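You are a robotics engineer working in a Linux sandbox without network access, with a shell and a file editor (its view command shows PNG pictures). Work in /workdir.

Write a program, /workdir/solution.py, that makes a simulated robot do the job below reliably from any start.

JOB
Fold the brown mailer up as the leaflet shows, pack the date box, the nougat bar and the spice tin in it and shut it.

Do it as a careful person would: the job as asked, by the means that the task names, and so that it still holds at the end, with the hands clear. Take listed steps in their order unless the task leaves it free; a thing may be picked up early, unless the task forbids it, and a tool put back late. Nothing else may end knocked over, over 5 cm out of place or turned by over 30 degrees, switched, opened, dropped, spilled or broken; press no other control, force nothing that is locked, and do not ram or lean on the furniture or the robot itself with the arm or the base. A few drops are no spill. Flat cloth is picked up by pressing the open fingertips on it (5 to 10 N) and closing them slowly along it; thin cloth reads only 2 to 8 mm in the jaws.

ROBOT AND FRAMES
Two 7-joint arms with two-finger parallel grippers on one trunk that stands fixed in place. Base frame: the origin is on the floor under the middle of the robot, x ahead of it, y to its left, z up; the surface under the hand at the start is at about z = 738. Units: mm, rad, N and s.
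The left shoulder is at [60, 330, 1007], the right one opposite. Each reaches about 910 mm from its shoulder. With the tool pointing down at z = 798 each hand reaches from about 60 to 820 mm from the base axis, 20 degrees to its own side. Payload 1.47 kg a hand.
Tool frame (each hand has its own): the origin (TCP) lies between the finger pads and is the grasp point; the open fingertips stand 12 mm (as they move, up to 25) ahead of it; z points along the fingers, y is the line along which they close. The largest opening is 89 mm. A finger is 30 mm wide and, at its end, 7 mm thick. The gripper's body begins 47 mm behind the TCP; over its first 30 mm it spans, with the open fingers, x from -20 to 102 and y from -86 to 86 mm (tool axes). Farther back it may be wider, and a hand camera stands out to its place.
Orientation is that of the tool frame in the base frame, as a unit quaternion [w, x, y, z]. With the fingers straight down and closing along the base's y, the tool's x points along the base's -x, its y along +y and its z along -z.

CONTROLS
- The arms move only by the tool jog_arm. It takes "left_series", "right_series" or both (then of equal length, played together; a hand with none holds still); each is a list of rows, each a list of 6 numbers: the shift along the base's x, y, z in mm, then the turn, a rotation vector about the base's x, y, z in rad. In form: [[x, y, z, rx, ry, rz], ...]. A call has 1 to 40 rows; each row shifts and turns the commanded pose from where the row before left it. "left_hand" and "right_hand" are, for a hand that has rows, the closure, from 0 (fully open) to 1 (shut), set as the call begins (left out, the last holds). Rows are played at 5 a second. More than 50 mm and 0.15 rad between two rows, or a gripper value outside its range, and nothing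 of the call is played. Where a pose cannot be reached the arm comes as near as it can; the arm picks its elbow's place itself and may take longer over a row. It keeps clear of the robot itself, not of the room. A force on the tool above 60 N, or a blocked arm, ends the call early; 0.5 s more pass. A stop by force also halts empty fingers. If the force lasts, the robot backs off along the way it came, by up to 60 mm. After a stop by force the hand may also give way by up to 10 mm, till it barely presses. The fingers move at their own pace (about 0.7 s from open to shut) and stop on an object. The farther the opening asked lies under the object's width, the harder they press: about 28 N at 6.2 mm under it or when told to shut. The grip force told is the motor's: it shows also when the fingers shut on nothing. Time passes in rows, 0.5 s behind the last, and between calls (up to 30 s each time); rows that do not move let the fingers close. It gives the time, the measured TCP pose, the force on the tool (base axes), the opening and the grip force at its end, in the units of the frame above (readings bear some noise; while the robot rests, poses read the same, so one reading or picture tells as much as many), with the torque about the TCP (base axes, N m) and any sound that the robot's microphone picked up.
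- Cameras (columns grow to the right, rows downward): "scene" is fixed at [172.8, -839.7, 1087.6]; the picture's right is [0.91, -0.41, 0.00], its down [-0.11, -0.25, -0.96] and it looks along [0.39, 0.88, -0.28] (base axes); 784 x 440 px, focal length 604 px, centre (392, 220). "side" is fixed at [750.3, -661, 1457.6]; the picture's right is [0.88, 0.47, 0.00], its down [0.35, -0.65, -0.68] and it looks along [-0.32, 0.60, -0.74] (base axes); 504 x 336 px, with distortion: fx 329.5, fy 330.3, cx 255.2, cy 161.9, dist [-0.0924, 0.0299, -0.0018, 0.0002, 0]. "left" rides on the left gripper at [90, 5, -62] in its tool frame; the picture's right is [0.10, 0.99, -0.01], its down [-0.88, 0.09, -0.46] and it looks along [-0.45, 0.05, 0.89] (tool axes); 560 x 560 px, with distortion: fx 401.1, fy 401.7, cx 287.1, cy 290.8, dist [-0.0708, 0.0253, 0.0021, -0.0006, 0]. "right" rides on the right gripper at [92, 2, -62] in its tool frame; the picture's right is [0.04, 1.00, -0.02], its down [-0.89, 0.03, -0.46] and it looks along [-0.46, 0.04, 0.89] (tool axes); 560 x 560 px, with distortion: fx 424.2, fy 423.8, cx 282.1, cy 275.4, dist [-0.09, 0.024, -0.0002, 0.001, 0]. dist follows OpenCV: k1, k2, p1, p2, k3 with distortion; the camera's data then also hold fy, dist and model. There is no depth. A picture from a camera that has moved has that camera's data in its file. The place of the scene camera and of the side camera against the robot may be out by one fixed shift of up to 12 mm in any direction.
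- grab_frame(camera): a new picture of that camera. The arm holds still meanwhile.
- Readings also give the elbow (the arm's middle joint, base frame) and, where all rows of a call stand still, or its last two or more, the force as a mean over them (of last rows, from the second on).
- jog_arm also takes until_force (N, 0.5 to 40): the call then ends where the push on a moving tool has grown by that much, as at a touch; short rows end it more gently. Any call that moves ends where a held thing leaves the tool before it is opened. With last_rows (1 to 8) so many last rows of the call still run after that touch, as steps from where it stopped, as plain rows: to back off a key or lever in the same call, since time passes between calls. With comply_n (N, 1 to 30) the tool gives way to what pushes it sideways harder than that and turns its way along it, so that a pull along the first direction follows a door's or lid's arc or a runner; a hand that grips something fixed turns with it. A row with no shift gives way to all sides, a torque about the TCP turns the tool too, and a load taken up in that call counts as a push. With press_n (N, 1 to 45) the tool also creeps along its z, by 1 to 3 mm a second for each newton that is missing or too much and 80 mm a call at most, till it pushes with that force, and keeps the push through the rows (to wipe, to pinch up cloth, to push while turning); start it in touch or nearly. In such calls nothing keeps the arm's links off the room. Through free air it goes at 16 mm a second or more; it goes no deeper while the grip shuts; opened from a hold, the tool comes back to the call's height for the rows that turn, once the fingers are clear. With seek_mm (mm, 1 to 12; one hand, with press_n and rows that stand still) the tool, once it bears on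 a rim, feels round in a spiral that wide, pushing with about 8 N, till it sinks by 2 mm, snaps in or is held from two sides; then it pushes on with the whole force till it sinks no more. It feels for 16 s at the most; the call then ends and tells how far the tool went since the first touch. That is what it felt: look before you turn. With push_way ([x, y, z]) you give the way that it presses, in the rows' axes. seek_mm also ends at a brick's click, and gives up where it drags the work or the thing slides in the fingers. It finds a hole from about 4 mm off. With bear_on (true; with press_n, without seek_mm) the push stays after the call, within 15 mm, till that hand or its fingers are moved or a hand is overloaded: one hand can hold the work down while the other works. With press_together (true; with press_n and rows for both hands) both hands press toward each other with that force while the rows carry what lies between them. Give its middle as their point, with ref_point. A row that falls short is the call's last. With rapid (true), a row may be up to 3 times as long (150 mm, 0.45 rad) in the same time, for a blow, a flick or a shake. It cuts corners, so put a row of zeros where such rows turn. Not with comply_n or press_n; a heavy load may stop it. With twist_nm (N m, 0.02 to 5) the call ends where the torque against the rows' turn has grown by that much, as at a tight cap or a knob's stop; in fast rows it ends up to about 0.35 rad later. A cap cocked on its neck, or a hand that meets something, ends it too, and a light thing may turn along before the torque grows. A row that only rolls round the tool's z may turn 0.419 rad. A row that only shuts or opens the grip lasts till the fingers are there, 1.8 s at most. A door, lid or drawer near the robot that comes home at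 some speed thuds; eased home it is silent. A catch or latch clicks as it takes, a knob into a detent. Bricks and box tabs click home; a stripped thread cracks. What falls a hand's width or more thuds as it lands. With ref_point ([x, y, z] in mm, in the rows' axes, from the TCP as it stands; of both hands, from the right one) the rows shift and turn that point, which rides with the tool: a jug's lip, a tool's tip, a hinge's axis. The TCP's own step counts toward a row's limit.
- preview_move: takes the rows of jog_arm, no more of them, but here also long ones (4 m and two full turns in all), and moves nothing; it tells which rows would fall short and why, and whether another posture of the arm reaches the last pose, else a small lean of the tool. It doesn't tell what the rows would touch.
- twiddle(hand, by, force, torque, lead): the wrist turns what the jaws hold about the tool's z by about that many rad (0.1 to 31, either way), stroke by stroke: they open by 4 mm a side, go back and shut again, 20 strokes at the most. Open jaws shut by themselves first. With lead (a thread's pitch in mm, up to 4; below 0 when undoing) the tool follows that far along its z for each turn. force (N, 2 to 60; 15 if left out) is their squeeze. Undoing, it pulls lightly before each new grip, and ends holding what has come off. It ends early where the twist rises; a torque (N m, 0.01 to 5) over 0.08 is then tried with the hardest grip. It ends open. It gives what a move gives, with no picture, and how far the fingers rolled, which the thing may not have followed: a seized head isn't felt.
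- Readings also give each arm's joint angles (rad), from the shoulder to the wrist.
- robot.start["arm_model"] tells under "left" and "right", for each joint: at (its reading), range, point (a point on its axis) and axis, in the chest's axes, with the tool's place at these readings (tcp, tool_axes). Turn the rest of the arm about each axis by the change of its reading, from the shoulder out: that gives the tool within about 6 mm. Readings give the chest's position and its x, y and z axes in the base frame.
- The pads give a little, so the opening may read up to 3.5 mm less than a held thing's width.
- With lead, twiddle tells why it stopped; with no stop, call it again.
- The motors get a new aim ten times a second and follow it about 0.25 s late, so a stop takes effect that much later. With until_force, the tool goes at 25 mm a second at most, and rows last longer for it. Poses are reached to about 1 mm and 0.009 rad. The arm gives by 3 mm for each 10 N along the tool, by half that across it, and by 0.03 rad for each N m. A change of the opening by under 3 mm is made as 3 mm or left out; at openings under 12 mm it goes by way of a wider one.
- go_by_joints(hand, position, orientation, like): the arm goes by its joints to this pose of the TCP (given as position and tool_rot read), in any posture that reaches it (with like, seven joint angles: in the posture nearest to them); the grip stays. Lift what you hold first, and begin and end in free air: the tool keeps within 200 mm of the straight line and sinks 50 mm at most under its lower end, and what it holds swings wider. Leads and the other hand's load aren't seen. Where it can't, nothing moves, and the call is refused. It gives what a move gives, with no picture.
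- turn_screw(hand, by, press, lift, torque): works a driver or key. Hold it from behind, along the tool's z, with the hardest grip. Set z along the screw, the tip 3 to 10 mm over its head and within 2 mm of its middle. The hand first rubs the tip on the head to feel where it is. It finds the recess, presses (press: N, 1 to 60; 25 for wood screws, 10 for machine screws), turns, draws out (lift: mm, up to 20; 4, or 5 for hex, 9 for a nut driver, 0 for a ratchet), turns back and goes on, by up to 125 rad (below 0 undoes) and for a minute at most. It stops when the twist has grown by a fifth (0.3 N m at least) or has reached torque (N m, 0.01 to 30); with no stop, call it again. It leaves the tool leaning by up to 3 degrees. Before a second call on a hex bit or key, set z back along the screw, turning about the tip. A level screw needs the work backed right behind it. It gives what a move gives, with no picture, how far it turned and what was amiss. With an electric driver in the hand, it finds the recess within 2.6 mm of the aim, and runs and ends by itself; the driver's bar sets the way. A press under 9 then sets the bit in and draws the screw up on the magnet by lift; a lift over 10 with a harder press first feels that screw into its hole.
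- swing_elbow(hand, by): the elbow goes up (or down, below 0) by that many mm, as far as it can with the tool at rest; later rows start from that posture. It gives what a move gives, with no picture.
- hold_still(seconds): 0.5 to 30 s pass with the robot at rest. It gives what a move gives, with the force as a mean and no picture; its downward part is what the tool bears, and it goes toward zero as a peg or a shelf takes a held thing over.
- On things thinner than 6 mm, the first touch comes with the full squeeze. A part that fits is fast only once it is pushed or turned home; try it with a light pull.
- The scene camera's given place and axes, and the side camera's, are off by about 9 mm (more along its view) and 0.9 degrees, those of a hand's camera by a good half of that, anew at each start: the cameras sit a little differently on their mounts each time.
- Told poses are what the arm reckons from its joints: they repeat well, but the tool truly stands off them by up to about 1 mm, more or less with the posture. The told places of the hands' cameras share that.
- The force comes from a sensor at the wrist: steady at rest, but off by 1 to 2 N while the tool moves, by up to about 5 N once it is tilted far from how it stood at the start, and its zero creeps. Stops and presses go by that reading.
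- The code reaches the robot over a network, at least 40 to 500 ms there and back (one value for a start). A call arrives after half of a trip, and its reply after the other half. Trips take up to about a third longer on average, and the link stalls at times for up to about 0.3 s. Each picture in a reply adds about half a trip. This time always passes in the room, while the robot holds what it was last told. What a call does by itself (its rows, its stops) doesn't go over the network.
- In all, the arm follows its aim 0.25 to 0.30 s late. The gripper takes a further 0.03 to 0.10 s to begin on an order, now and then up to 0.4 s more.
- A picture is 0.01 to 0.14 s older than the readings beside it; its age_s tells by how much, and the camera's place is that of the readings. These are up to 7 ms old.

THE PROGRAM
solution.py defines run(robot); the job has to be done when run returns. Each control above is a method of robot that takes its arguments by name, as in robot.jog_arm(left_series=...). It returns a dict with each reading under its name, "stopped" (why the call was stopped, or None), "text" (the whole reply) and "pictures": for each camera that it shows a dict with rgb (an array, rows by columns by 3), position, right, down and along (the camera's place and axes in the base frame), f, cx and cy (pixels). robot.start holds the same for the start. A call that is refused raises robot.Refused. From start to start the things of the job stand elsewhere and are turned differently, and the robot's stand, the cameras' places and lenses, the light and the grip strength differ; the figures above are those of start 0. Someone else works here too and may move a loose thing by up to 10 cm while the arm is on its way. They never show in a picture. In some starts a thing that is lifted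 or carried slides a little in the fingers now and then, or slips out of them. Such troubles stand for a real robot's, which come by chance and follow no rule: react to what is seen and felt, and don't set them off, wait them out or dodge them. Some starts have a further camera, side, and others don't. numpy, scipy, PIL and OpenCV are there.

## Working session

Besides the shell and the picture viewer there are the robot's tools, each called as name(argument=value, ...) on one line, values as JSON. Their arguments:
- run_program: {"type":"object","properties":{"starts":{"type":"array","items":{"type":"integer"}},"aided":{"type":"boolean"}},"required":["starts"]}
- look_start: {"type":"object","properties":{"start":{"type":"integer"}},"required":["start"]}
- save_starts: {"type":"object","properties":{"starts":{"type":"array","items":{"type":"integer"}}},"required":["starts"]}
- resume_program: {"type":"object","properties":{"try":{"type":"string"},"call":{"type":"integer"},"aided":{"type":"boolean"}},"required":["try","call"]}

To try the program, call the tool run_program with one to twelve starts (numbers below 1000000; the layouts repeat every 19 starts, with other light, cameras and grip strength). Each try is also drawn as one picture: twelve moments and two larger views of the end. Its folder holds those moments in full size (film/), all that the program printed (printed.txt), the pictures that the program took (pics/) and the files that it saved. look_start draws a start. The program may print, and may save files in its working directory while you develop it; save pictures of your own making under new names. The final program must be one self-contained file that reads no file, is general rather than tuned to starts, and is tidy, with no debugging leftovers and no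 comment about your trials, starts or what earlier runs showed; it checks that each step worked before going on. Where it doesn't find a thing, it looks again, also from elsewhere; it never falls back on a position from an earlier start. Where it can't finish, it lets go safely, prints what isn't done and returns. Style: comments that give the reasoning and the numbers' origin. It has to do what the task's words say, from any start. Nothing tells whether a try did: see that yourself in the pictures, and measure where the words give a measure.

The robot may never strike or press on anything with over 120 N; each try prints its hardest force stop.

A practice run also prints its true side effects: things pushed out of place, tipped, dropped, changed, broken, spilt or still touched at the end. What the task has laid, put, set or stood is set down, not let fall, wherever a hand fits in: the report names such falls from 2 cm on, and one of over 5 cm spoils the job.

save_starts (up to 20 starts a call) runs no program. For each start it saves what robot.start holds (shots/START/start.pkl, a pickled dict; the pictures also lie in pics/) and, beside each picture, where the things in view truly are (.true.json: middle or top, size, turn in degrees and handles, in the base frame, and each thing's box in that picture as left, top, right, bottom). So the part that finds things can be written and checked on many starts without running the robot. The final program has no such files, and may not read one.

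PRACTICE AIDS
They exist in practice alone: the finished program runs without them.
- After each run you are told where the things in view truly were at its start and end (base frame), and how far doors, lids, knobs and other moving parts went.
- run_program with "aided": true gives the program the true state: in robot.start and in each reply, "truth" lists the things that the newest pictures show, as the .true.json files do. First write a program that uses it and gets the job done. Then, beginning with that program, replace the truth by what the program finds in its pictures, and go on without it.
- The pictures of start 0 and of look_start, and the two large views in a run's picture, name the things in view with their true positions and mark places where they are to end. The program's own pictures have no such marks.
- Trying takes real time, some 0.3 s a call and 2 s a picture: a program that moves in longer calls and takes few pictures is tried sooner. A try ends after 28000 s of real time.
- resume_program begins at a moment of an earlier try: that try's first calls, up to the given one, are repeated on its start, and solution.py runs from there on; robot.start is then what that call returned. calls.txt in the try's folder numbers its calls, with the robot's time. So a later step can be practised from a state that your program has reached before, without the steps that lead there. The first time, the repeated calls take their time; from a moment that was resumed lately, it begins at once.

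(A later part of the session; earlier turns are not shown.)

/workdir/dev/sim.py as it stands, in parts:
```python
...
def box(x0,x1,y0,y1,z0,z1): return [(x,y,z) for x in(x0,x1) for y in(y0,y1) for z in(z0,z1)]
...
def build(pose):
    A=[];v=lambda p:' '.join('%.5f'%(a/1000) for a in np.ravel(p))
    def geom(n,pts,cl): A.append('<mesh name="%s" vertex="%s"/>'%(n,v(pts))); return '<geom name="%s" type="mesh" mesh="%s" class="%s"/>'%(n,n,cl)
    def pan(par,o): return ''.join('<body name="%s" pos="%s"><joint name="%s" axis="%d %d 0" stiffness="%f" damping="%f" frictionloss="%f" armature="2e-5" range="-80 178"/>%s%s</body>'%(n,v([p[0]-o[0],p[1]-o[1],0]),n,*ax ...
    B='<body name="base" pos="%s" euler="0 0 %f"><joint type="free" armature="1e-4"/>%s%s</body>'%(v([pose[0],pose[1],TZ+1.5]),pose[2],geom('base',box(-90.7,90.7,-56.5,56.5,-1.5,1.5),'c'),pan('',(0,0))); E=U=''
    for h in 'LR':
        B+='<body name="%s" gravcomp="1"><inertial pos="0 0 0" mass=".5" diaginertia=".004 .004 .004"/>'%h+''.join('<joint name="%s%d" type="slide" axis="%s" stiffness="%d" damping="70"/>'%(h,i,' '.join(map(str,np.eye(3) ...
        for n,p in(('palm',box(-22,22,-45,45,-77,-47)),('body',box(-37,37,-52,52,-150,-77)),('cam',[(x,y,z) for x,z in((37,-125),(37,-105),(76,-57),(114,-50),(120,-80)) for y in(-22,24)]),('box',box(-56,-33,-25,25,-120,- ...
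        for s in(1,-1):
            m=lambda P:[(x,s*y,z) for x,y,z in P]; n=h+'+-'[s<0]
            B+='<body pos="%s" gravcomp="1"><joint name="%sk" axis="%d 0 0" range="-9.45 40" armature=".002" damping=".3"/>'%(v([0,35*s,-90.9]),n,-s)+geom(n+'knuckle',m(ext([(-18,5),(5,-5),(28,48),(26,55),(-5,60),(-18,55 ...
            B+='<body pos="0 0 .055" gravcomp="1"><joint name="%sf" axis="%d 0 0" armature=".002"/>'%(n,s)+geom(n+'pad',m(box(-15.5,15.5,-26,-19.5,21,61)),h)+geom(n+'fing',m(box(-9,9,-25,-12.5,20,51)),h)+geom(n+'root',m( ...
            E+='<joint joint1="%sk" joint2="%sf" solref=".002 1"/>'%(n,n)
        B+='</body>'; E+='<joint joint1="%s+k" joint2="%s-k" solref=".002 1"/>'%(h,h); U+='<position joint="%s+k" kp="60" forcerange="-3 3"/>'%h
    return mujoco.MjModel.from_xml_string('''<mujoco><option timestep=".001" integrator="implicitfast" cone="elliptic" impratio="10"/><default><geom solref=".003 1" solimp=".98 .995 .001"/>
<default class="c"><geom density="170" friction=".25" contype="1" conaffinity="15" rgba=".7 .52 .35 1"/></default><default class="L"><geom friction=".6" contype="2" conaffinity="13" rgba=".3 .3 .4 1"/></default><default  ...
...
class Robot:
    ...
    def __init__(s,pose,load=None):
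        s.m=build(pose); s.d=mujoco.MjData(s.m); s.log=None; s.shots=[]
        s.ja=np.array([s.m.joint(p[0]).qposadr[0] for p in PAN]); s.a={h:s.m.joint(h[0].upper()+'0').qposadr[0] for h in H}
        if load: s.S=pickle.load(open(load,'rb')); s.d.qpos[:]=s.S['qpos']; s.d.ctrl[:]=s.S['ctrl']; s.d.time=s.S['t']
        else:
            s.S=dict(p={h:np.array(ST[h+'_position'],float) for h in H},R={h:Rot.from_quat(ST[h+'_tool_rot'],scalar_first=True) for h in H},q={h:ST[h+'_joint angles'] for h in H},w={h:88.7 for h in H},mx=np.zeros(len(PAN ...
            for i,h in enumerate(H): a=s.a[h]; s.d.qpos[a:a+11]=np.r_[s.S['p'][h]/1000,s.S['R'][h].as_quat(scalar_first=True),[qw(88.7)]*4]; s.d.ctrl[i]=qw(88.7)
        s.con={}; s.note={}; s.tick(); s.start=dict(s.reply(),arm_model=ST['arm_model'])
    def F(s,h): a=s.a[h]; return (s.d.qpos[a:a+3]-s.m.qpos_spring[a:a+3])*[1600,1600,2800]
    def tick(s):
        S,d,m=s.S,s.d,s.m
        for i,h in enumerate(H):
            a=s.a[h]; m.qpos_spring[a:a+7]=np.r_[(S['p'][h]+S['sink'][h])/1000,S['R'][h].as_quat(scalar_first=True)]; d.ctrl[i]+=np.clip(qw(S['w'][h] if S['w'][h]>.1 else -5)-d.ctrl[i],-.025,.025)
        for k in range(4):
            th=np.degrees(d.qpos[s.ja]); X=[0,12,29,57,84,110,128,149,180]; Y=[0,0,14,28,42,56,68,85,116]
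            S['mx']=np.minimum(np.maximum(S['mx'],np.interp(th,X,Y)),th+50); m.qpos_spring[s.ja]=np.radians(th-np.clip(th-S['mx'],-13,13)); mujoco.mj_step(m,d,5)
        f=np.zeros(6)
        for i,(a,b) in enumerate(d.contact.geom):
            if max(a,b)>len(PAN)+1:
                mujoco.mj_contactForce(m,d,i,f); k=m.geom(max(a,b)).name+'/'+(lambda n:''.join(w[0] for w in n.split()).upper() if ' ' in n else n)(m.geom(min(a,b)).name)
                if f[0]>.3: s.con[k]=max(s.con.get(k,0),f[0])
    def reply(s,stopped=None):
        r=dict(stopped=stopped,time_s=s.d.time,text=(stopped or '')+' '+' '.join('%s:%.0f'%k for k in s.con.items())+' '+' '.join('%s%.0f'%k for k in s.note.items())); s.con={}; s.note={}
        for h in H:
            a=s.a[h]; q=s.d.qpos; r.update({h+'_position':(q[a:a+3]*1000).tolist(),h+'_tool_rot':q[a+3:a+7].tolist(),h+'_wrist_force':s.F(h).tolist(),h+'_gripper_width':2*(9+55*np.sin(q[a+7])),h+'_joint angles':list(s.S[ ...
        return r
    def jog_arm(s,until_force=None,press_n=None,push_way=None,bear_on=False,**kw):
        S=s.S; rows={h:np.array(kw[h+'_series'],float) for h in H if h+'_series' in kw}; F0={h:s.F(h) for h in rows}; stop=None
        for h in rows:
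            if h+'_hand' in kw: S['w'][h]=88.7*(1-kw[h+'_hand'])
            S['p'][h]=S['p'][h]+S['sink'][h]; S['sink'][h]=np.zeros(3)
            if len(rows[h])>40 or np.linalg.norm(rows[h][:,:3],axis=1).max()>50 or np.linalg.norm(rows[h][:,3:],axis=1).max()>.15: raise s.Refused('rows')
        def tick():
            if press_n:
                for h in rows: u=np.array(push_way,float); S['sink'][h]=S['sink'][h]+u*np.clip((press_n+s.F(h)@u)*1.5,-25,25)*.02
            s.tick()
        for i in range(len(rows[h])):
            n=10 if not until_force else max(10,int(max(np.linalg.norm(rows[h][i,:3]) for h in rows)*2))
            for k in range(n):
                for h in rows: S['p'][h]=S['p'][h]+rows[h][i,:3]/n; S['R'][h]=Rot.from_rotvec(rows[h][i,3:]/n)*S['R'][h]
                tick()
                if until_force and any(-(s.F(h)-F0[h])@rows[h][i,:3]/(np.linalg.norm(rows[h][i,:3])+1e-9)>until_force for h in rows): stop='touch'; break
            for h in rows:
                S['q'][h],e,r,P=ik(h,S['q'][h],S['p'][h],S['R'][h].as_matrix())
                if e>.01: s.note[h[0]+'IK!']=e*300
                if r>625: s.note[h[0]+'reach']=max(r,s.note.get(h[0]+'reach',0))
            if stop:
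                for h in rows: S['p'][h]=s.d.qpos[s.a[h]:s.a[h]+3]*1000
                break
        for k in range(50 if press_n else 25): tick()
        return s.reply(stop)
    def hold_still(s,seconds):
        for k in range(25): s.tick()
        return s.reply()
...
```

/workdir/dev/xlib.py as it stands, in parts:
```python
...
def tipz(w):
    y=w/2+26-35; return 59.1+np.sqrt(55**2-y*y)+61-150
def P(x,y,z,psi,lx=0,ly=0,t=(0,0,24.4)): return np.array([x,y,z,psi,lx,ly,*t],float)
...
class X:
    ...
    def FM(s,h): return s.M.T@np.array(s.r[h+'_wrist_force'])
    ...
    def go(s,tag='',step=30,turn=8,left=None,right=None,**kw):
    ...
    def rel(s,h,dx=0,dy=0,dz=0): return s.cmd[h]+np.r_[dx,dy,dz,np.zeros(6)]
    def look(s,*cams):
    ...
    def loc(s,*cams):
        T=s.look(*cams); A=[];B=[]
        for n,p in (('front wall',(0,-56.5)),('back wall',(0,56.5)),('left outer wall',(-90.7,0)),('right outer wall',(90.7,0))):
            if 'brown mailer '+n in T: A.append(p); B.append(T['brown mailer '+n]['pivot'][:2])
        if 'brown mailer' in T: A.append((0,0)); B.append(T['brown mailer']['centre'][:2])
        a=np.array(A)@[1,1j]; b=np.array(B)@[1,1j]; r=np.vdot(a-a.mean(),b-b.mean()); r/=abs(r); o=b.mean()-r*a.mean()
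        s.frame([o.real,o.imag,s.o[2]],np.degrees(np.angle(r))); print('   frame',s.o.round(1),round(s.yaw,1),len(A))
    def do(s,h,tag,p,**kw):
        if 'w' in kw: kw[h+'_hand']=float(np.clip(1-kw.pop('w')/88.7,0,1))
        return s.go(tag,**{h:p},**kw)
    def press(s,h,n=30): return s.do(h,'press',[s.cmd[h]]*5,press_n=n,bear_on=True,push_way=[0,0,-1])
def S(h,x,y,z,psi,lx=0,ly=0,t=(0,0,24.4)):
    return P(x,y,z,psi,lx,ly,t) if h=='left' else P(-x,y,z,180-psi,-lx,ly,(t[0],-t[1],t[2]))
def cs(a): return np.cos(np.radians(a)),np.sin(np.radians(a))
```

```bash
cd /workdir && dev/lg
```

```text
16:38
runs/019_start3
up t104 L[168.3 0.4 36.9]F[0.1 0.0 0.3]w69.9 R[40.7 -33.8 41.3]F[-0.1 -1.0 1.7] : the held thing left the tool
up t105 L[168.0 -1.8 60.9]F[-0.3 -0.4 0.2]w69.9 
mv t108 L[170.6 215.1 39.4]F[-0.1 0.1 0.3] 
e t113 L[239.6 178.7 -4.3]F[0.3 1.2 0.6] : touch
e t120 L[180.3 175.1 -4.1]F[0.5 0.4 0.7] : touch
ang 3.4562590871693493
prof2 t125 L[180.6 174.3 -1.8]F[-0.1 0.9 0.4] : touch
prof4 t129 L[179.6 174.2 -4.5]F[0.4 0.8 0.4] : touch
prof6 t134 L[180.6 174.0 -6.2]F[0.3 0.7 0.2] : touch
prof8 t137 L[180.3 174.8 -7.4]F[0.2 0.5 0.8] : touch
prof10 t140 L[180.1 181.1 -9.9]F[0.4 0.8 0.5] : touch
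prof13 t145 L[180.2 180.8 -12.9]F[0.4 0.8 0.6] : touch
prof20 t148 L[180.3 181.1 -20.7]F[0.2 0.9 0.6] : touch
prof30 t153 L[180.4 180.8 -30.0]F[0.1 0.9 0.7] : touch
prof40 t157 L[180.1 181.0 -39.6]F[0.1 0.7 0.7] : touch
prof50 t159 L[180.0 188.9 -48.5]F[1.0 1.8 4.6] : touch
narrow2 t167 L[180.4 173.6 -2.8]F[-0.0 0.6 0.5] : touch
narrow4 t172 L[180.3 173.7 -3.8]F[0.1 0.7 0.4] : touch
narrow7 t176 L[180.2 173.7 -7.3]F[0.1 0.6 0.4] : touch
narrow10 t180 L[180.7 173.4 -9.6]F[-0.1 0.6 0.7] : touch
narrow20 t184 L[180.0 173.7 -20.6]F[0.1 0.4 0.5] : touch
narrow35 t188 L[180.2 173.8 -34.9]F[-0.1 -0.0 0.6] : touch
narrow45 t192 L[180.0 173.5 -44.4]F[-0.1 0.4 0.6] : touch
```

```bash
cd /workdir
python - <<'EOF'
s=open('dev/sim.py').read()
a=s.index("            th=np.degrees(d.qpos[s.ja])"); b=s.index("        f=np.zeros(6)")
s=s[:a]+"""            th=np.degrees(d.qpos[s.ja]); X=[0,13,29,57,84,110,128,149,180]; Y=[0,0,12,23,34,46,57,73,104]
            S['top']=np.maximum(S.get('top',13),np.abs(th)); e=S['top']-np.interp(S['top'],X,Y); S['mx']=np.clip(S['mx'],th-e,th+e)
            m.qpos_spring[s.ja]=np.radians(th-10*(th-S['mx'])/e); mujoco.mj_step(m,d,5)
"""+s[b:]
s=s.replace(".012*l/175,.01*l/175",".008*l/175,.025*l/175").replace('impratio="10"','impratio="10" noslip_iterations="3"')
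s=s.replace("box(-15.5,15.5,-26,-19.5,21,61)","box(-15,15,-26,-19.5,16,61)").replace("box(-9,9,-25,-12.5,20,51)","box(-12,12,-25,-12.7,16,52.5)").replace("[(-25,20),(-12.5,20),(5,5),(5,-5),(-20,5)]","[(-25,16),(-5,16),(5,5),(5,-5),(-20,5)]")
s=s.replace("if f[0]>.3: s.con[k]","if f[0]>.3 and not(k[2:5]=='pad' and s.S['sink']['left' if k[0]=='L' else 'right'].any() and s.held.setdefault(k[0],set())>={k}): s.con[k]")
s=s.replace("s.con={}; s.note={}; s.tick()","s.con={}; s.note={}; s.held=s.S.setdefault('held',{}); s.tick()").replace("        return s.reply(stop)","        if press_n: s.held[h[0].upper()]=set(s.con)\n        return s.reply(stop)")
open('dev/sim.py','w').write(s)
EOF
cat > tmp/e.py <<'EOF'
def begin(robot):
    x=X(robot,[509,-17,736.8],79); x.loc('side'); return x
def other(h): return 'left' if h=='right' else 'right'
def hold(x,h,u,v=0,w=70,z=7,lean=22):
    L=lambda c:S(h,u,v,c,360,lean,0,t=(15,0,tipz(w)))
    x.do(h,'hold',[L(z+25),L(z)],w=w); x.press(h)
def up(x,h,dz=30): x.do(h,'up',x.rel(h,dz=dz))
def fw(robot,x=None):
    x=x or begin(robot)
    R=lambda a,b,c:P(a,b,c,-90,0,0,t=(-15,0,24.4))
    x.go('turn',left=P(180,0,150,360),right=P(-180,-60,150,-90),left_hand=1-70/88.7,right_hand=1)
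    hold(x,'left',62,10)
    def A(a,r=42,u=20):
        c,s=cs(a); return R(u,-56.5-(59*c+1.5*s if a<90 else r*c+1.5*s),1.5+r*s-1.5*c)
    x.go('mv',right=[R(20,-123,30),R(20,-123,6)])
    x.go('pry',right=[R(20,-122,-1.2),R(20,-114,-1.2),R(20,-110,-1.2)]+[R(20,-47.5-59*cs(a)[0],-1.2+56*cs(a)[1]) for a in range(0,46,5)]+[A(55,50),A(70,44),A(85),A(60),A(35),R(30,-122,12)])
    up(x,'left'); hold(x,'left',185); x.look('side')
    x.go('sweep',right=[A(a,42,40) for a in range(34,131,8)]); x.look('side')
    x.r=robot.hold_still(seconds=10)
    x.go('back',right=[A(a,42,40) for a in range(115,54,-15)]+[R(0,-100,120)]); x.look('side')
def bw(robot,x=None):
    x=x or begin(robot)
    R=lambda a,b,c,l=0:P(a,b,c,-90,0,l,t=(15,0,24.4))
    x.go('mv',right=[R(0,100,120),R(30,285,60),R(30,285,6)])
    x.go('dn',right=R(30,285,-1.5))
    z=-1.2 if x.FM('right')[2]>1.5 else -8
    x.go('push',right=[R(30,284,z),R(30,272,z)],step=3)
    def A(a):
        c,s=cs(a); r=np.interp(a,[10,35,90,120],[215.5,200,195,48]); return R(30,56.5+r*c+1.5*s*(a>60),z*c*(a<90)+r*s,np.interp(a,[2,12,30,60,105,130],[0,20,30,50,55,45]))
    for a in (8,16,24,32):
        x.go('pry%d'%a,right=[A(b) for b in (a-6,a-4,a-2,a)])
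    x.look('side')
    x.go('sweep',right=[A(a) for a in range(35,131,5)]); x.look('side')
    x.r=robot.hold_still(seconds=10)
    x.go('back',right=[A(a) for a in range(125,59,-5)]); x.look('side')
    x.go('off',right=[x.rel('right',dx=-200),P(-200,60,120,-135)])
def ears(x,h):
    for e in (-1,1):
        def A(a,r=44,u=14):
            c,s=cs(a); wc,ws=cs(72); n=r*s; ps=360-e*np.interp(a,[0,60,150],[0,0,0])
            n-=8*c; k=87.3+r*c+8*s
            return S(h,k,e*(56.5+u*wc-n*ws),1.5+u*ws+n*wc,ps,np.interp(a,[20,90],[25,0]),np.interp(a,[40,120],[0,-20])*(e>0),t=(-8,0,24.4))
        x.do(h,'mv',[A(-15)+[30,0,40,0,0,0,0,0,0],A(-15)],w=0)
        x.do(h,'ear',[A(a) for a in range(0,151,10)]); x.look('side')
        x.do(h,'back',[A(a) for a in range(135,44,-15)]+[A(45)+[50,0,40,0,0,0,0,0,0]]); x.look('side')
def ears1(robot,x=None):
    x=x or begin(robot); ears(x,'right')
def run(robot):
    x=begin(robot); fw(robot,x); bw(robot,x)
EOF
cat dev/xlib.py tmp/e.py > solution.py; python dev/sim.py --save s1 |sed -E 's/ [A-Z]+=-?0\b//g'
```

```text
   angles [([509.0, -17.0, 738.0], 79, 0)]
   frame [509.  -17.  736.8] 78.6 5
turn t7 L[180.0 0.0 150.0]F[-0.0 0.0 -0.0]w70.0 R[-180.0 -60.0 150.0]F[-0.0 0.0 0.0]w-1.1
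hold t9 L[62.0 10.0 7.0]F[-0.0 -0.0 0.0]w70.0
press t11 L[62.0 9.9 2.9]F[-0.3 -0.1 30.0]w70.3  L+pad/base:8 L-pad/base:8
mv t14 R[20.0 -123.0 6.0]F[-0.0 0.0 0.0]w-1.1
pry t18 R[30.0 -122.0 12.0]F[-0.0 0.0 0.0]w-1.1  R-pad/table:10 R+pad/table:5 R+pad/FW:6 R-pad/FW:9
up t19 L[62.0 10.0 22.1]F[0.0 0.0 -0.0]w70.0  L+pad/base:6 L-pad/base:5
hold t20 L[185.0 -0.0 7.0]F[-0.0 0.0 0.0]w70.0
press t22 L[185.0 -0.1 2.6]F[-0.3 -0.1 29.9]w70.9  L+pad/RIW:7 L-pad/RIW:8
   angles FW=38 [([506.0, -16.0, 738.0], 78, 0)]
sweep t25 R[40.2 -32.4 36.2]F[0.2 -2.7 4.3]w-1.1  R-pad/FW:5 R+pad/FW:0
   angles FW=122 [([505.0, -15.0, 738.0], 78, 0)]
back t28 R[0.0 -100.0 120.0]F[0.0 0.0 -0.0]w-1.1  R-pad/FW:3
   angles FW=64 [([504.0, -15.0, 738.0], 78, 0)]
mv t32 R[30.0 285.0 6.0]F[0.0 -0.0 0.0]w-1.1
dn t33 R[30.0 285.0 -0.1]F[0.0 -0.0 3.8]w-1.1  R+pad/table:1 R-pad/table:4
push t34 R[28.1 278.3 -0.1]F[-3.0 9.9 3.2]w-1.1  R-pad/table:6 R+pad/table:2 R+pad/TF:5 R-pad/TF:4
pry8 t36 R[27.4 275.3 29.0]F[-4.1 8.5 0.8]w-1.1  R+pad/TF:5 R-pad/TF:4
pry16 t37 R[29.7 262.5 57.4]F[-0.5 3.9 0.6]w-1.1  R+pad/TF:3 R-pad/TF:5
pry24 t38 R[29.9 246.8 83.1]F[-0.1 2.2 0.2]w-1.1  R+pad/TF:1 R-pad/TF:3
pry32 t39 R[30.0 228.6 105.9]F[-0.1 1.5 -0.0]w-1.1  R-pad/TF:2
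   angles BW=19 FW=64 L=19 TF=4 [([510.0, -16.0, 738.0], 79, 0)]
sweep t44 R[30.0 28.1 38.2]F[0.0 2.1 3.9]w-1.1  R-pad/TF:2 R-pad/lid:5 R-pad/BW:6
   angles BW=129 FW=63 L=7 [([510.0, -16.0, 738.0], 79, 0)]
back t48 R[30.0 155.4 170.6]F[-0.0 -0.0 0.0]w-1.1  R-pad/BW:5 R-pad/lid:4 R-pad/TF:1
   angles BW=58 FW=61 L=7 [([511.0, -16.0, 738.0], 79, 0)]
off t52 R[-200.0 60.0 120.0]F[0.0 0.0 0.0]w-1.1  R-pad/TF:1 rIK!11
```

```bash
cd /workdir && cat > dev/ls <<'EOF'
#!/bin/bash
cd /workdir; cat dev/xlib.py tmp/e.py > solution.py; python dev/sim.py "$@" 2>&1 | sed -E 's/ [A-Z]+=-?[01]\b//g; s/w-1\.[0-9]//; s/F\[-?0.0 -?0.0 -?0.0\]//g' | grep -v '^ t[0-9]* [^:]*$'
EOF
chmod +x dev/ls; sed -i 's/x.rel(.right.,dx=-200),P(-200,60,120,-135)/P(-190,150,170,-100,0,20),P(-200,60,120,-135)/' tmp/e.py; sed -i 's/frictionloss="%f"/solreffriction=".002 1" solimpfriction=".999 .999 .001" frictionloss="%f"/' dev/sim.py; dev/ls --save s1 | grep -e angles -e IK; dev/ls ears1 --load s1 --save s2 --view 200,35
```

```text
   angles [([509.0, -17.0, 738.0], 79, 0)]
   angles FW=38 [([506.0, -16.0, 738.0], 78, 0)]
   angles FW=122 [([504.0, -16.0, 738.0], 78, 0)]
   angles FW=64 [([504.0, -16.0, 738.0], 78, 0)]
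   angles BW=13 FW=63 L=26 TF=4 [([510.0, -16.0, 738.0], 79, 0)]
   angles BW=129 FW=63 L=21 [([510.0, -16.0, 738.0], 79, 0)]
   angles BW=66 FW=63 L=21 [([510.0, -16.0, 738.0], 79, 0)]
   angles BW=66 FW=63 L=21 [([510.0, -16.0, 738.0], 79, 0)]
   frame [510.2 -16.  736.8] 79.4 5
mv t54 R[-127.4 -78.8 10.7]F[0.5 0.3 5.1]  R-pad/LFE:8
ear t58 R[-53.2 -33.3 23.8]  R-pad/LFE:4
   angles BW=66 FW=42 LFE=-2 L=21 [([511.0, -16.0, 738.0], 80, 0)]
back t60 R[-74.1 -36.6 62.7]
   angles BW=66 FW=42 LFE=-2 L=21 [([511.0, -16.0, 738.0], 80, 0)]
mv t62 R[-127.5 79.0 10.1]F[0.3 -0.1 3.3]  R+knuckle/LLW:1 R+pad/LBE:8
ear t66 R[-53.2 33.3 23.8]  R+pad/LBE:5
   angles BW=40 FW=42 LBE=-2 LFE=-2 LLW=-2 L=16 [([511.0, -16.0, 738.0], 80, 0)]
back t68 R[-74.1 36.6 62.7]
   angles BW=40 FW=42 LBE=-2 LFE=-2 LLW=-2 L=16 [([511.0, -16.0, 738.0], 80, 0)]
```

View /workdir/tmp/m.png

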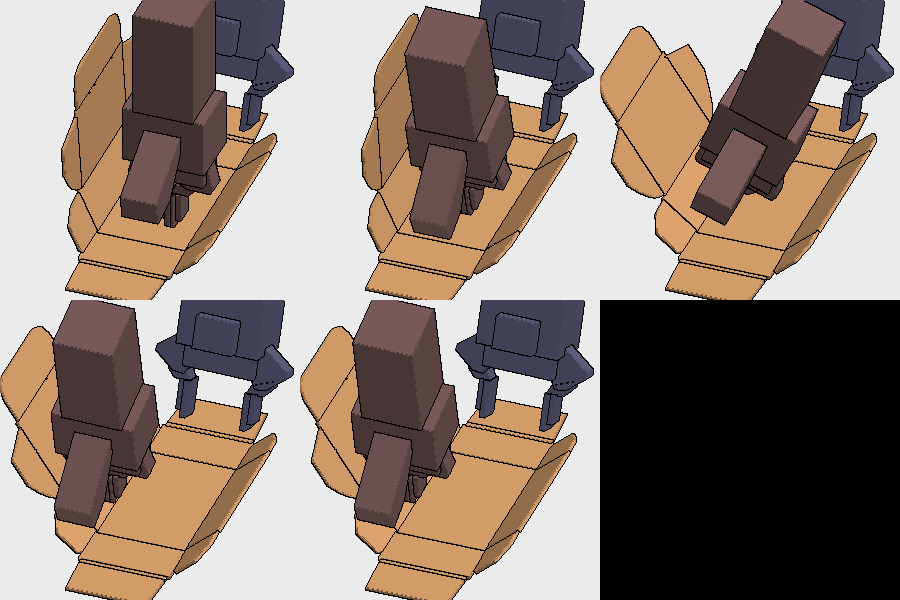

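```bash
cd /workdir && cat > tmp/e.py <<'EOF'
def begin(robot):
    x=X(robot,[509,-17,736.8],79); x.loc('side'); return x
def other(h): return 'left' if h=='right' else 'right'
def hold(x,h,u,v=0,w=70,z=7,lean=22,n=35):
    L=lambda c:S(h,u,v,c,360,lean,0,t=(15,0,tipz(w)))
    x.do(h,'',[L(z+25),L(z)],w=w); x.press(h,n)
def up(x,h,dz=30): x.do(h,'',x.rel(h,dz=dz))
F=lambda a,b,c:P(a,b,c,-90,0,0,t=(-15,0,24.4))
def FA(a,r=42,u=20):
    c,s=cs(a); return F(u,-56.5-(59*c+1.5*s if a<90 else r*c+1.5*s),1.5+r*s-1.5*c)
def pry(robot,x=None):
    x=x or begin(robot)
    x.go('turn',left=P(180,0,150,360),right=P(-180,-60,150,-90),left_hand=1-70/88.7,right_hand=1)
    hold(x,'left',62,4,80)
    x.go('',right=[F(20,-123,30),F(20,-123,6)])
    x.go('push',right=[F(20,-122,-1.2),F(20,-114,-1.2),F(20,-110,-1.2),F(20,-106.5,-1.2)])
    x.go('pry',right=[F(20,-47.5-59*cs(a)[0],-1.2+56*cs(a)[1]) for a in range(5,46,5)]+[FA(55,50),FA(70,44),FA(85)])
    R=lambda a,b,c:P(a,b,c,-180,0,0,t=(-15,0,24.4))
    x.go('',right=[FA(60),FA(35),F(-20,-122,70),R(-110,0,70),R(-83,240,30),R(-83,240,6)])
    x.go('dn',right=R(-83,240,-1.5))
    z=-1.2 if x.FM('right')[2]>1.5 else -6
    x.go('push',right=[R(-82,240,z),R(-69,240,z)],step=3)
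    A=lambda a,u=-69:R(u,56.5+183*cs(a)[0],z+183*cs(a)[1])
    for a in (15,30,45): x.go('pry%d'%a,right=[A(b) for b in range(a-12,a+1,3)])
    x.look('side')
    x.go('',right=[A(35),A(25),A(22,-90),R(-120,200,100)]); up(x,'left'); x.loc('side')
def walls(robot,x=None):
    x=x or begin(robot); hold(x,'left',185,0,80)
    x.go('',right=[F(-60,-60,100),F(40,-122,80),F(40,-122,25)])
    x.go('sweep',right=[FA(a,42,40) for a in range(34,131,8)]); x.look('side')
    x.r=robot.hold_still(seconds=15)
    x.go('',right=[FA(a,42,40) for a in range(115,54,-15)]+[F(0,-100,120)]); x.look('side')
    R=lambda a,b,c,l=0,d=0:P(a,b,c,-90,0,l,t=(15,0,24.4-d))
    def A(a):
        c,s=cs(a); r=np.interp(a,[50,70,90,120],[219,200,195,48]); return R(30,56.5+r*c+1.5*s,1.5+r*s-1.5*c,np.interp(a,[15,35,55,105,130],[28,38,55,55,45]),np.interp(a,[50,70],[20,0]))
    x.go('',right=[R(0,100,140),R(30,295,130),R(30,295,30,20,20),R(30,278,30,26,20)])
    for a in (30,45,60): x.go('sw%d'%a,right=[A(b) for b in range(a-20 if a==30 else a-10,a+1,5)])
    x.look('side')
    x.go('sweep',right=[A(a) for a in range(65,131,5)]); x.look('side')
    x.r=robot.hold_still(seconds=15)
    x.go('',right=[A(a) for a in range(125,59,-5)]+[P(-190,160,170,-90,0,20),P(-200,60,120,-90)]); x.loc('side')
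def ears(x,h):
    for e in (-1,1):
        def Q(k,n,a,z=6): return S(h,k,e*(56.5-n),z,270+e*np.interp(a,[90,150],[0,28]),np.interp(a,[25,80],[38,0])*(e>0),np.interp(a,[40,120],[0,-10])*(e>0))
        def A(a,r):
            c,s=cs(a); return Q(87.3+r*c+16.5*s,r*s-16.5*c,a,6+3*(e>0))
        x.do(h,'',[Q(175,-52,0,80),Q(165,-52,0,10),Q(126,-52,0,9)],w=0)
        x.do(h,'ear',[A(a,np.interp(a,[0,90,150],[40,46,40])) for a in range(-10,151,10)]); x.look('side')
        x.do(h,'back',[A(a,36) for a in range(135,59,-15)]+[Q(170,0,0,30)]); x.look('side')
def ears1(robot,x=None):
    x=x or begin(robot); ears(x,'right')
def run(robot):
    x=begin(robot); pry(robot,x); walls(robot,x); ears1(robot,x)
EOF
dev/ls pry walls --save s1; dev/ls ears1 --load s1 --save s2
```

```text
   angles [([509.0, -17.0, 738.0], 79, 0)]
   frame [509.  -17.  736.8] 78.6 5
turn t7 L[180.0 0.0 150.0]w70.0 R[-180.0 -60.0 150.0]
press t11 L[62.0 3.9 2.8]F[-0.3 -0.2 34.9]w80.4  L+pad/base:9 L-pad/base:9
push t15 R[19.6 -113.7 -0.1]F[-0.6 -11.2 3.2]  R-pad/table:10 R+pad/table:5 R+pad/FW:5 R-pad/FW:6
pry t18 R[20.0 -68.5 44.0]F[-0.1 -8.6 2.4]  R+pad/FW:5 R-pad/FW:9 L+root/FW:11
 t24 R[-83.0 240.0 6.0]  L+root/FW:2 R-pad/FW:5
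dn t24 R[-83.0 240.0 -0.1]F[-0.0 -0.0 3.8]  R+pad/table:1 R-pad/table:4
push t26 R[-72.4 240.3 -0.1]F[-5.3 0.5 3.1]  R-pad/table:6 R+pad/table:1 R-pad/TF:4 R+pad/TF:0
pry15 t28 R[-71.2 233.7 45.8]F[-3.5 0.7 -0.8]  R-pad/TF:4
pry30 t29 R[-70.8 215.1 89.8]F[-2.9 0.1 -1.2]  R-pad/TF:4
pry45 t31 R[-71.1 186.2 127.7]F[-3.2 0.4 -1.2]  R-pad/TF:3
   angles BW=40 FW=38 L=9 [([506.0, -16.0, 738.0], 78, 0)]
 t32 R[-120.0 200.0 100.0]  R-pad/TF:3
 t33 L[62.0 4.0 20.3]w80.0  L+pad/base:6 L-pad/base:7
   angles BW=14 FW=37 [([506.0, -16.0, 738.0], 78, 0)]
   frame [506.3 -16.1 736.8] 77.5 5
   angles BW=14 FW=37 [([506.0, -16.0, 738.0], 78, 0)]
   frame [506.3 -16.1 736.8] 77.5 5
press t37 L[184.9 -0.1 2.4]F[-0.4 -0.2 34.9]w81.2  L+pad/RIW:9 L-pad/RIW:9
sweep t44 R[40.0 -32.2 36.1]F[-0.0 -2.6 4.2]  R+pad/FW:2 R-pad/FW:4
   angles BW=14 FW=125 [([505.0, -15.0, 738.0], 77, 0)]
 t47 R[0.0 -100.0 120.0]  R+pad/FW:1 R-pad/FW:2
   angles BW=14 FW=66 [([505.0, -16.0, 738.0], 77, 0)]
 t52 R[30.0 279.0 31.0]F[0.0 1.7 2.8]  R-pad/table:4 R+pad/table:1
sw30 t53 R[29.9 247.5 109.7]F[-0.1 0.9 -0.1]  R+pad/TF:1
sw45 t54 R[29.8 213.0 155.2]F[-0.3 1.0 -0.2]  R+pad/TF:1
sw60 t55 R[29.8 163.2 182.2]F[-0.3 1.0 -0.1]  R+pad/TF:1
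   angles BW=53 FW=66 L=11 TF=2 [([505.0, -16.0, 739.0], 77, 0)]
sweep t59 R[30.0 28.0 40.5]F[-0.0 2.0 3.5]  R+pad/TF:2 R-pad/TF:1 R+pad/lid:4 R-pad/lid:2 R+pad/BW:3 R-pad/BW:2
   angles BW=129 FW=66 [([505.0, -16.0, 738.0], 77, 0)]
 t65 R[-200.0 60.0 120.0]  R+pad/BW:2 R-pad/BW:1 R+pad/lid:2 R-pad/lid:1
   angles BW=64 FW=66 L=2 [([506.0, -16.0, 738.0], 77, 0)]
   frame [505.7 -15.7 736.8] 77.5 5

   angles BW=64 FW=66 L=2 [([506.0, -16.0, 738.0], 77, 0)]
   frame [505.7 -15.7 736.8] 77.5 5
ear t71 R[-80.4 -23.3 9.8]F[-32.6 -1.9 10.7]  R-pad/LFE:2 R-root/LFE:34 R-fing/LFE:3 L+pad/RFE:3
   angles BW=60 FW=92 LFE=80 LOW=-2 [([492.0, 25.0, 740.0], 72, 1)]
back t74 R[-170.0 -56.5 30.0]  L+pad/RFE:2 R-root/LFE:31
   angles BW=60 FW=66 LFE=40 [([491.0, 17.0, 738.0], 71, 0)]
ear t80 R[-60.3 24.3 11.7]F[1.1 3.6 7.8]  R-fing/LFE:18 R-root/LFE:23
   angles BW=59 FW=62 LFE=106 [([492.0, 14.0, 739.0], 72, 0)]
back t83 R[-170.0 56.5 30.0]  R-fing/LFE:2 R-root/LFE:10
   angles BW=59 FW=58 LFE=54 [([492.0, 13.0, 739.0], 72, 0)]
```

```bash
cd /workdir && python - <<'EOF'
s=open('tmp/e.py').read()
s=s.replace(",FA(70,44),FA(85)])",",FA(70,44)])").replace("R(30,295,30,20,20),R(30,278,30,26,20)","R(30,295,36,20,20),R(30,278,36,26,20)").replace("F(40,-122,25)","F(40,-122,15)").replace("range(34,131,8)","range(28,133,8)")
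s=s.replace("270+e*np.interp(a,[90,150],[0,28])","270+e*np.interp(a,[30,90,130,150],[0,50,50,30])").replace("6+3*(e>0))","np.interp(a,[120,150],[21,13]))").replace("Q(165,-52,0,10),Q(126,-52,0,9)","Q(165,-56,0,21),Q(126,-56,0,21)").replace("Q(175,-52,0,80)","Q(175,-56,0,80)")
open('tmp/e.py','w').write(s)
EOF
dev/ls pry walls --save s1 | grep -e angles -e IK -e root -e table| tail -7; dev/ls ears1 --load s1 --save s2 --view 230,40
```

```text
   angles BW=14 FW=31 [([506.0, -16.0, 738.0], 78, 0)]
   angles BW=14 FW=31 [([506.0, -16.0, 738.0], 78, 0)]
   angles BW=14 FW=126 [([504.0, -15.0, 738.0], 77, 0)]
   angles BW=14 FW=67 [([504.0, -15.0, 738.0], 77, 0)]
   angles BW=54 FW=67 L=10 TF=2 [([504.0, -15.0, 739.0], 77, 0)]
   angles BW=129 FW=67 [([504.0, -15.0, 738.0], 77, 0)]
   angles BW=65 FW=66 L=2 [([505.0, -15.0, 738.0], 77, 0)]
   angles BW=65 FW=66 L=2 [([505.0, -15.0, 738.0], 77, 0)]
   frame [504.6 -15.4 736.8] 77.2 5
ear t73 R[-61.2 -21.6 13.2]F[-0.5 0.9 0.6]  R-pad/LFE:2 R-fing/LFE:2
   angles BW=64 FW=67 LFE=147 L=2 [([504.0, -15.0, 738.0], 77, 0)]
back t76 R[-170.0 -56.5 30.0]  R-pad/LFE:1 R+pad/LFE:1 R-fing/LFE:1
   angles BW=64 FW=59 LFE=83 L=2 [([504.0, -15.0, 738.0], 77, 0)]
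 t79 R[-128.5 112.9 21.6]F[-4.2 0.7 1.2]  R-knuckle/LLW:10
ear t84 R[-61.2 21.5 13.1]F[-0.5 -1.1 0.4]  R-knuckle/LLW:7 R-pad/LBE:1 R-fing/LBE:2
   angles BW=56 FW=59 LBE=140 LFE=83 LLW=2 [([504.0, -15.0, 738.0], 77, 0)]
back t88 R[-170.0 56.5 30.0]  R-pad/LBE:1 R+pad/LBE:1 R-fing/LBE:1
   angles BW=51 FW=59 LBE=77 LFE=83 LLW=2 [([504.0, -15.0, 738.0], 77, 0)]
```

```bash
cd /workdir && sed -i 's/\[25,80\],\[38,0\]/[25,80],[47,0]/; s/Q(126,-56/Q(129,-56/; s/\[0,90,150\],\[40,46,40\])) for a in range(-10,151,10)/[0,90,150],[43,46,40])) for a in range(-5,156,10)/' tmp/e.py && dev/ls ears1 --load s1 --save s2 | tail -6
```

```text
   angles BW=64 FW=62 LFE=87 L=2 [([504.0, -15.0, 738.0], 77, 0)]
ear t84 R[-58.6 23.9 13.0]F[-0.9 -1.2 0.1]  R-pad/LBE:2 R-fing/LBE:2 R+pad/LBE:2
   angles BW=54 FW=62 LBE=144 LFE=87 [([504.0, -15.0, 738.0], 77, 0)]
back t89 R[-170.0 56.5 30.0]  R+pad/LBE:1 R-pad/LBE:1 R-fing/LBE:1
   angles BW=51 FW=62 LBE=81 LFE=87 [([504.0, -15.0, 738.0], 77, 0)]
```

run_program(starts=[3], aided=true)

```text
start 3: the program ran to its end; ended at 139 s after 46 calls; force stops 0; side effects: parcel right inner is still touched; picture: runs/020_start3/film.png
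truly, at the start (base frame, mm): brown mailer middle [509.0, -17.0, 738.0], turned 79.0 degrees; date box middle [660.0, -304.0, 746.0], turned -171.0 degrees; brown mailer inside top [505.0, -17.0, 740.0], turned 79.0 degrees; nougat bar middle [598.0, 266.0, 745.0], turned 155.0 degrees; spice tin middle [515.0, -311.0, 746.0], turned -100.0 degrees; brown mailer right back ear middle [449.0, 109.0, 738.0], turned to 0.0 degrees (shut 90.0, open 0.0); brown mailer left inner wall middle [473.0, -198.0, 738.0], turned to 0.0 degrees (shut 90.0, open 0.0); brown mailer right outer wall middle [533.0, 100.0, 738.0], turned to -0.0 degrees (shut 90.0, open 0.0); brown mailer left wall top middle [479.0, -167.0, 738.0], turned to 0.0 degrees (shut 90.0, open 0.0); brown mailer right lid wing middle [362.0, 115.0, 738.0], turned to 0.0 degrees (shut 90.0, open 0.0); brown mailer right wall top middle [539.0, 132.0, 738.0], turned to 0.0 degrees (shut 90.0, open 0.0); brown mailer back wall middle [425.0, 0.0, 738.0], turned to -0.0 degrees (shut 90.0, open 0.0); brown mailer right inner wall middle [545.0, 163.0, 738.0], turned to 0.0 degrees (shut 90.0, open 0.0); brown mailer left outer wall middle [485.0, -135.0, 738.0], turned to -0.0 degrees (shut 90.0, open 0.0); brown mailer lid middle [343.0, 16.0, 738.0], turned to -0.0 degrees (shut 90.0, open 0.0); brown mailer left back ear middle [404.0, -111.0, 738.0], turned to 0.0 degrees (shut 90.0, open 0.0)
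truly, at the end (base frame, mm): brown mailer middle [510.0, -18.0, 739.0], turned 78.0 degrees; date box middle [660.0, -304.0, 746.0], turned -171.0 degrees; brown mailer inside top [506.0, -17.0, 740.0], turned 78.0 degrees; nougat bar middle [598.0, 266.0, 745.0], turned 155.0 degrees; spice tin middle [515.0, -311.0, 746.0], turned -100.0 degrees; brown mailer right inner wall middle [548.0, 162.0, 738.0], turned to 0.4 degrees (shut 90.0, open 0.0); brown mailer right wall top middle [541.0, 131.0, 738.0], turned to -0.4 degrees (shut 90.0, open 0.0); brown mailer right outer wall middle [535.0, 100.0, 739.0], turned to 0.0 degrees (shut 90.0, open 0.0); brown mailer left inner wall middle [471.0, -198.0, 740.0], turned to -0.0 degrees (shut 90.0, open 0.0); brown mailer left wall top middle [478.0, -167.0, 739.0], turned to -0.0 degrees (shut 90.0, open 0.0); brown mailer right front ear middle [596.0, 79.0, 765.0], turned to -0.0 degrees (shut 90.0, open 0.0); brown mailer right back ear middle [468.0, 106.0, 764.0], turned to 0.0 degrees (shut 90.0, open 0.0); brown mailer left back ear middle [448.0, -98.0, 773.0], turned to 80.0 degrees (shut 90.0, open 0.0); brown mailer left outer wall middle [485.0, -135.0, 739.0], turned to 0.7 degrees (shut 90.0, open 0.0); brown mailer left lid wing middle [396.0, -96.0, 846.0], turned to 0.0 degrees (shut 90.0, open 0.0); brown mailer left front ear middle [531.0, -116.0, 772.0], turned to 79.7 degrees (shut 90.0, open 0.0)
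truly, parts that move: brown mailer right back ear turns from 90 (shut) to 0 (open) degrees: 0 at the start, 0 to 0 on the way, 0 at the end; brown mailer left inner wall turns from 90 (shut) to 0 (open) degrees: 0 at the start, 0 to 0 on the way, -0 at the end; brown mailer right outer wall turns from 90 (shut) to 0 (open) degrees: -0 at the start, -1.5 to 0.1 on the way, 0 at the end; brown mailer left wall top turns from 90 (shut) to 0 (open) degrees: 0 at the start, 0 to 0 on the way, -0 at the end; brown mailer right lid wing turns from 90 (shut) to 0 (open) degrees: 0 at the start, 0 to 0.1 on the way, 0.1 at the end; brown mailer right wall top turns from 90 (shut) to 0 (open) degrees: 0 at the start, -0.4 to 0.8 on the way, -0.4 at the end; brown mailer back wall turns from 90 (shut) to 0 (open) degrees: -0 at the start, -0 to 128.6 on the way, 71 at the end; brown mailer right inner wall turns from 90 (shut) to 0 (open) degrees: 0 at the start, 0 to 0.8 on the way, 0.4 at the end
```

```bash
cd /workdir && dev/lg
```

```text
16:52
runs/020_start3
   angles [([509.0, -17.0, 738.0], 79.0, 0)]
   frame [509.1 -17.  736.8] 78.6 4
turn t8 L[179.3 -1.7 149.6]F[-0.0 0.1 0.1]w69.9 R[-178.4 -60.0 150.0]F[-0.4 -0.2 0.1] 
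press t12 L[60.1 1.8 -1.3]F[1.8 8.3 31.2]w89.1 
push t17 R[20.1 -113.9 1.4]F[3.0 -12.4 -0.2] 
pry t20 R[19.1 -85.9 50.3]F[-0.0 -9.5 8.1] 
dn t28 R[-82.8 238.8 -2.0]F[-0.1 -0.1 0.0] 
push t30 R[-73.7 239.3 -6.9]F[-7.1 1.6 1.6] 
pry15 t32 R[-72.9 233.6 39.6]F[-6.3 0.4 -1.0] 
pry30 t34 R[-72.8 215.9 83.5]F[-6.8 2.5 -0.5] 
pry45 t36 R[-72.7 186.3 122.1]F[-6.5 1.8 0.0] 
   angles BW=37 FW=27 L=12 [([509.0, -18.0, 739.0], 78.0, 0)]
   angles BW=11 FW=27 TF=1 [([509.0, -18.0, 738.0], 78.0, 0)]
   frame [508.8 -17.7 736.8] 78.0 4
press t46 L[183.9 -2.7 -1.3]F[-1.7 8.1 31.9]w88.7 
sweep t54 R[38.6 -31.8 37.0]F[-0.5 -2.3 2.7] 
   angles BW=11 FW=126 [([509.0, -18.0, 739.0], 78.0, 0)]
   angles BW=11 FW=76 [([509.0, -18.0, 739.0], 78.0, 0)]
sw30 t80 R[29.5 247.4 110.4]F[-0.6 1.0 -0.2] 
sw45 t82 R[29.8 213.0 156.4]F[-0.2 0.9 -0.7] 
sw60 t84 R[30.0 162.8 182.3]F[-0.3 0.9 -1.0] 
   angles BW=53 FW=76 L=11 RIW=1 ROW=-1 RWT=1 TF=2 [([509.0, -18.0, 740.0], 78.0, 0)]
sweep t88 R[30.2 28.0 39.4]F[0.6 2.4 1.3] 
   angles BW=129 FW=76 L=1 [([509.0, -18.0, 739.0], 78.0, 0)]
   angles LOW=1 ROW=-1 [([509.0, -18.0, 739.0], 78.0, 0)]
   frame [509.  -17.7 736.8] 77.9 3
ear t119 R[-58.4 -24.4 14.0]F[-0.6 0.2 0.0] 
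   angles BW=73 FW=75 LFE=151 LOW=1 [([509.0, -18.0, 739.0], 78.0, 0)]
back t123 R[-170.0 -56.7 30.2]F[-0.0 -0.4 0.0] 
   angles LFE=80 LOW=1 [([509.0, -18.0, 739.0], 78.0, 0)]
ear t133 R[-57.8 24.9 13.5]F[-0.7 -0.6 0.1] 
   angles BW=71 FW=72 LBE=152 LFE=80 LOW=1 [([510.0, -18.0, 739.0], 78.0, 0)]
back t139 R[-169.9 56.6 29.9]F[0.0 -0.2 -0.2] 
   angles LBE=80 LFE=80 LOW=1 [([510.0, -18.0, 739.0], 78.0, 0)]
```

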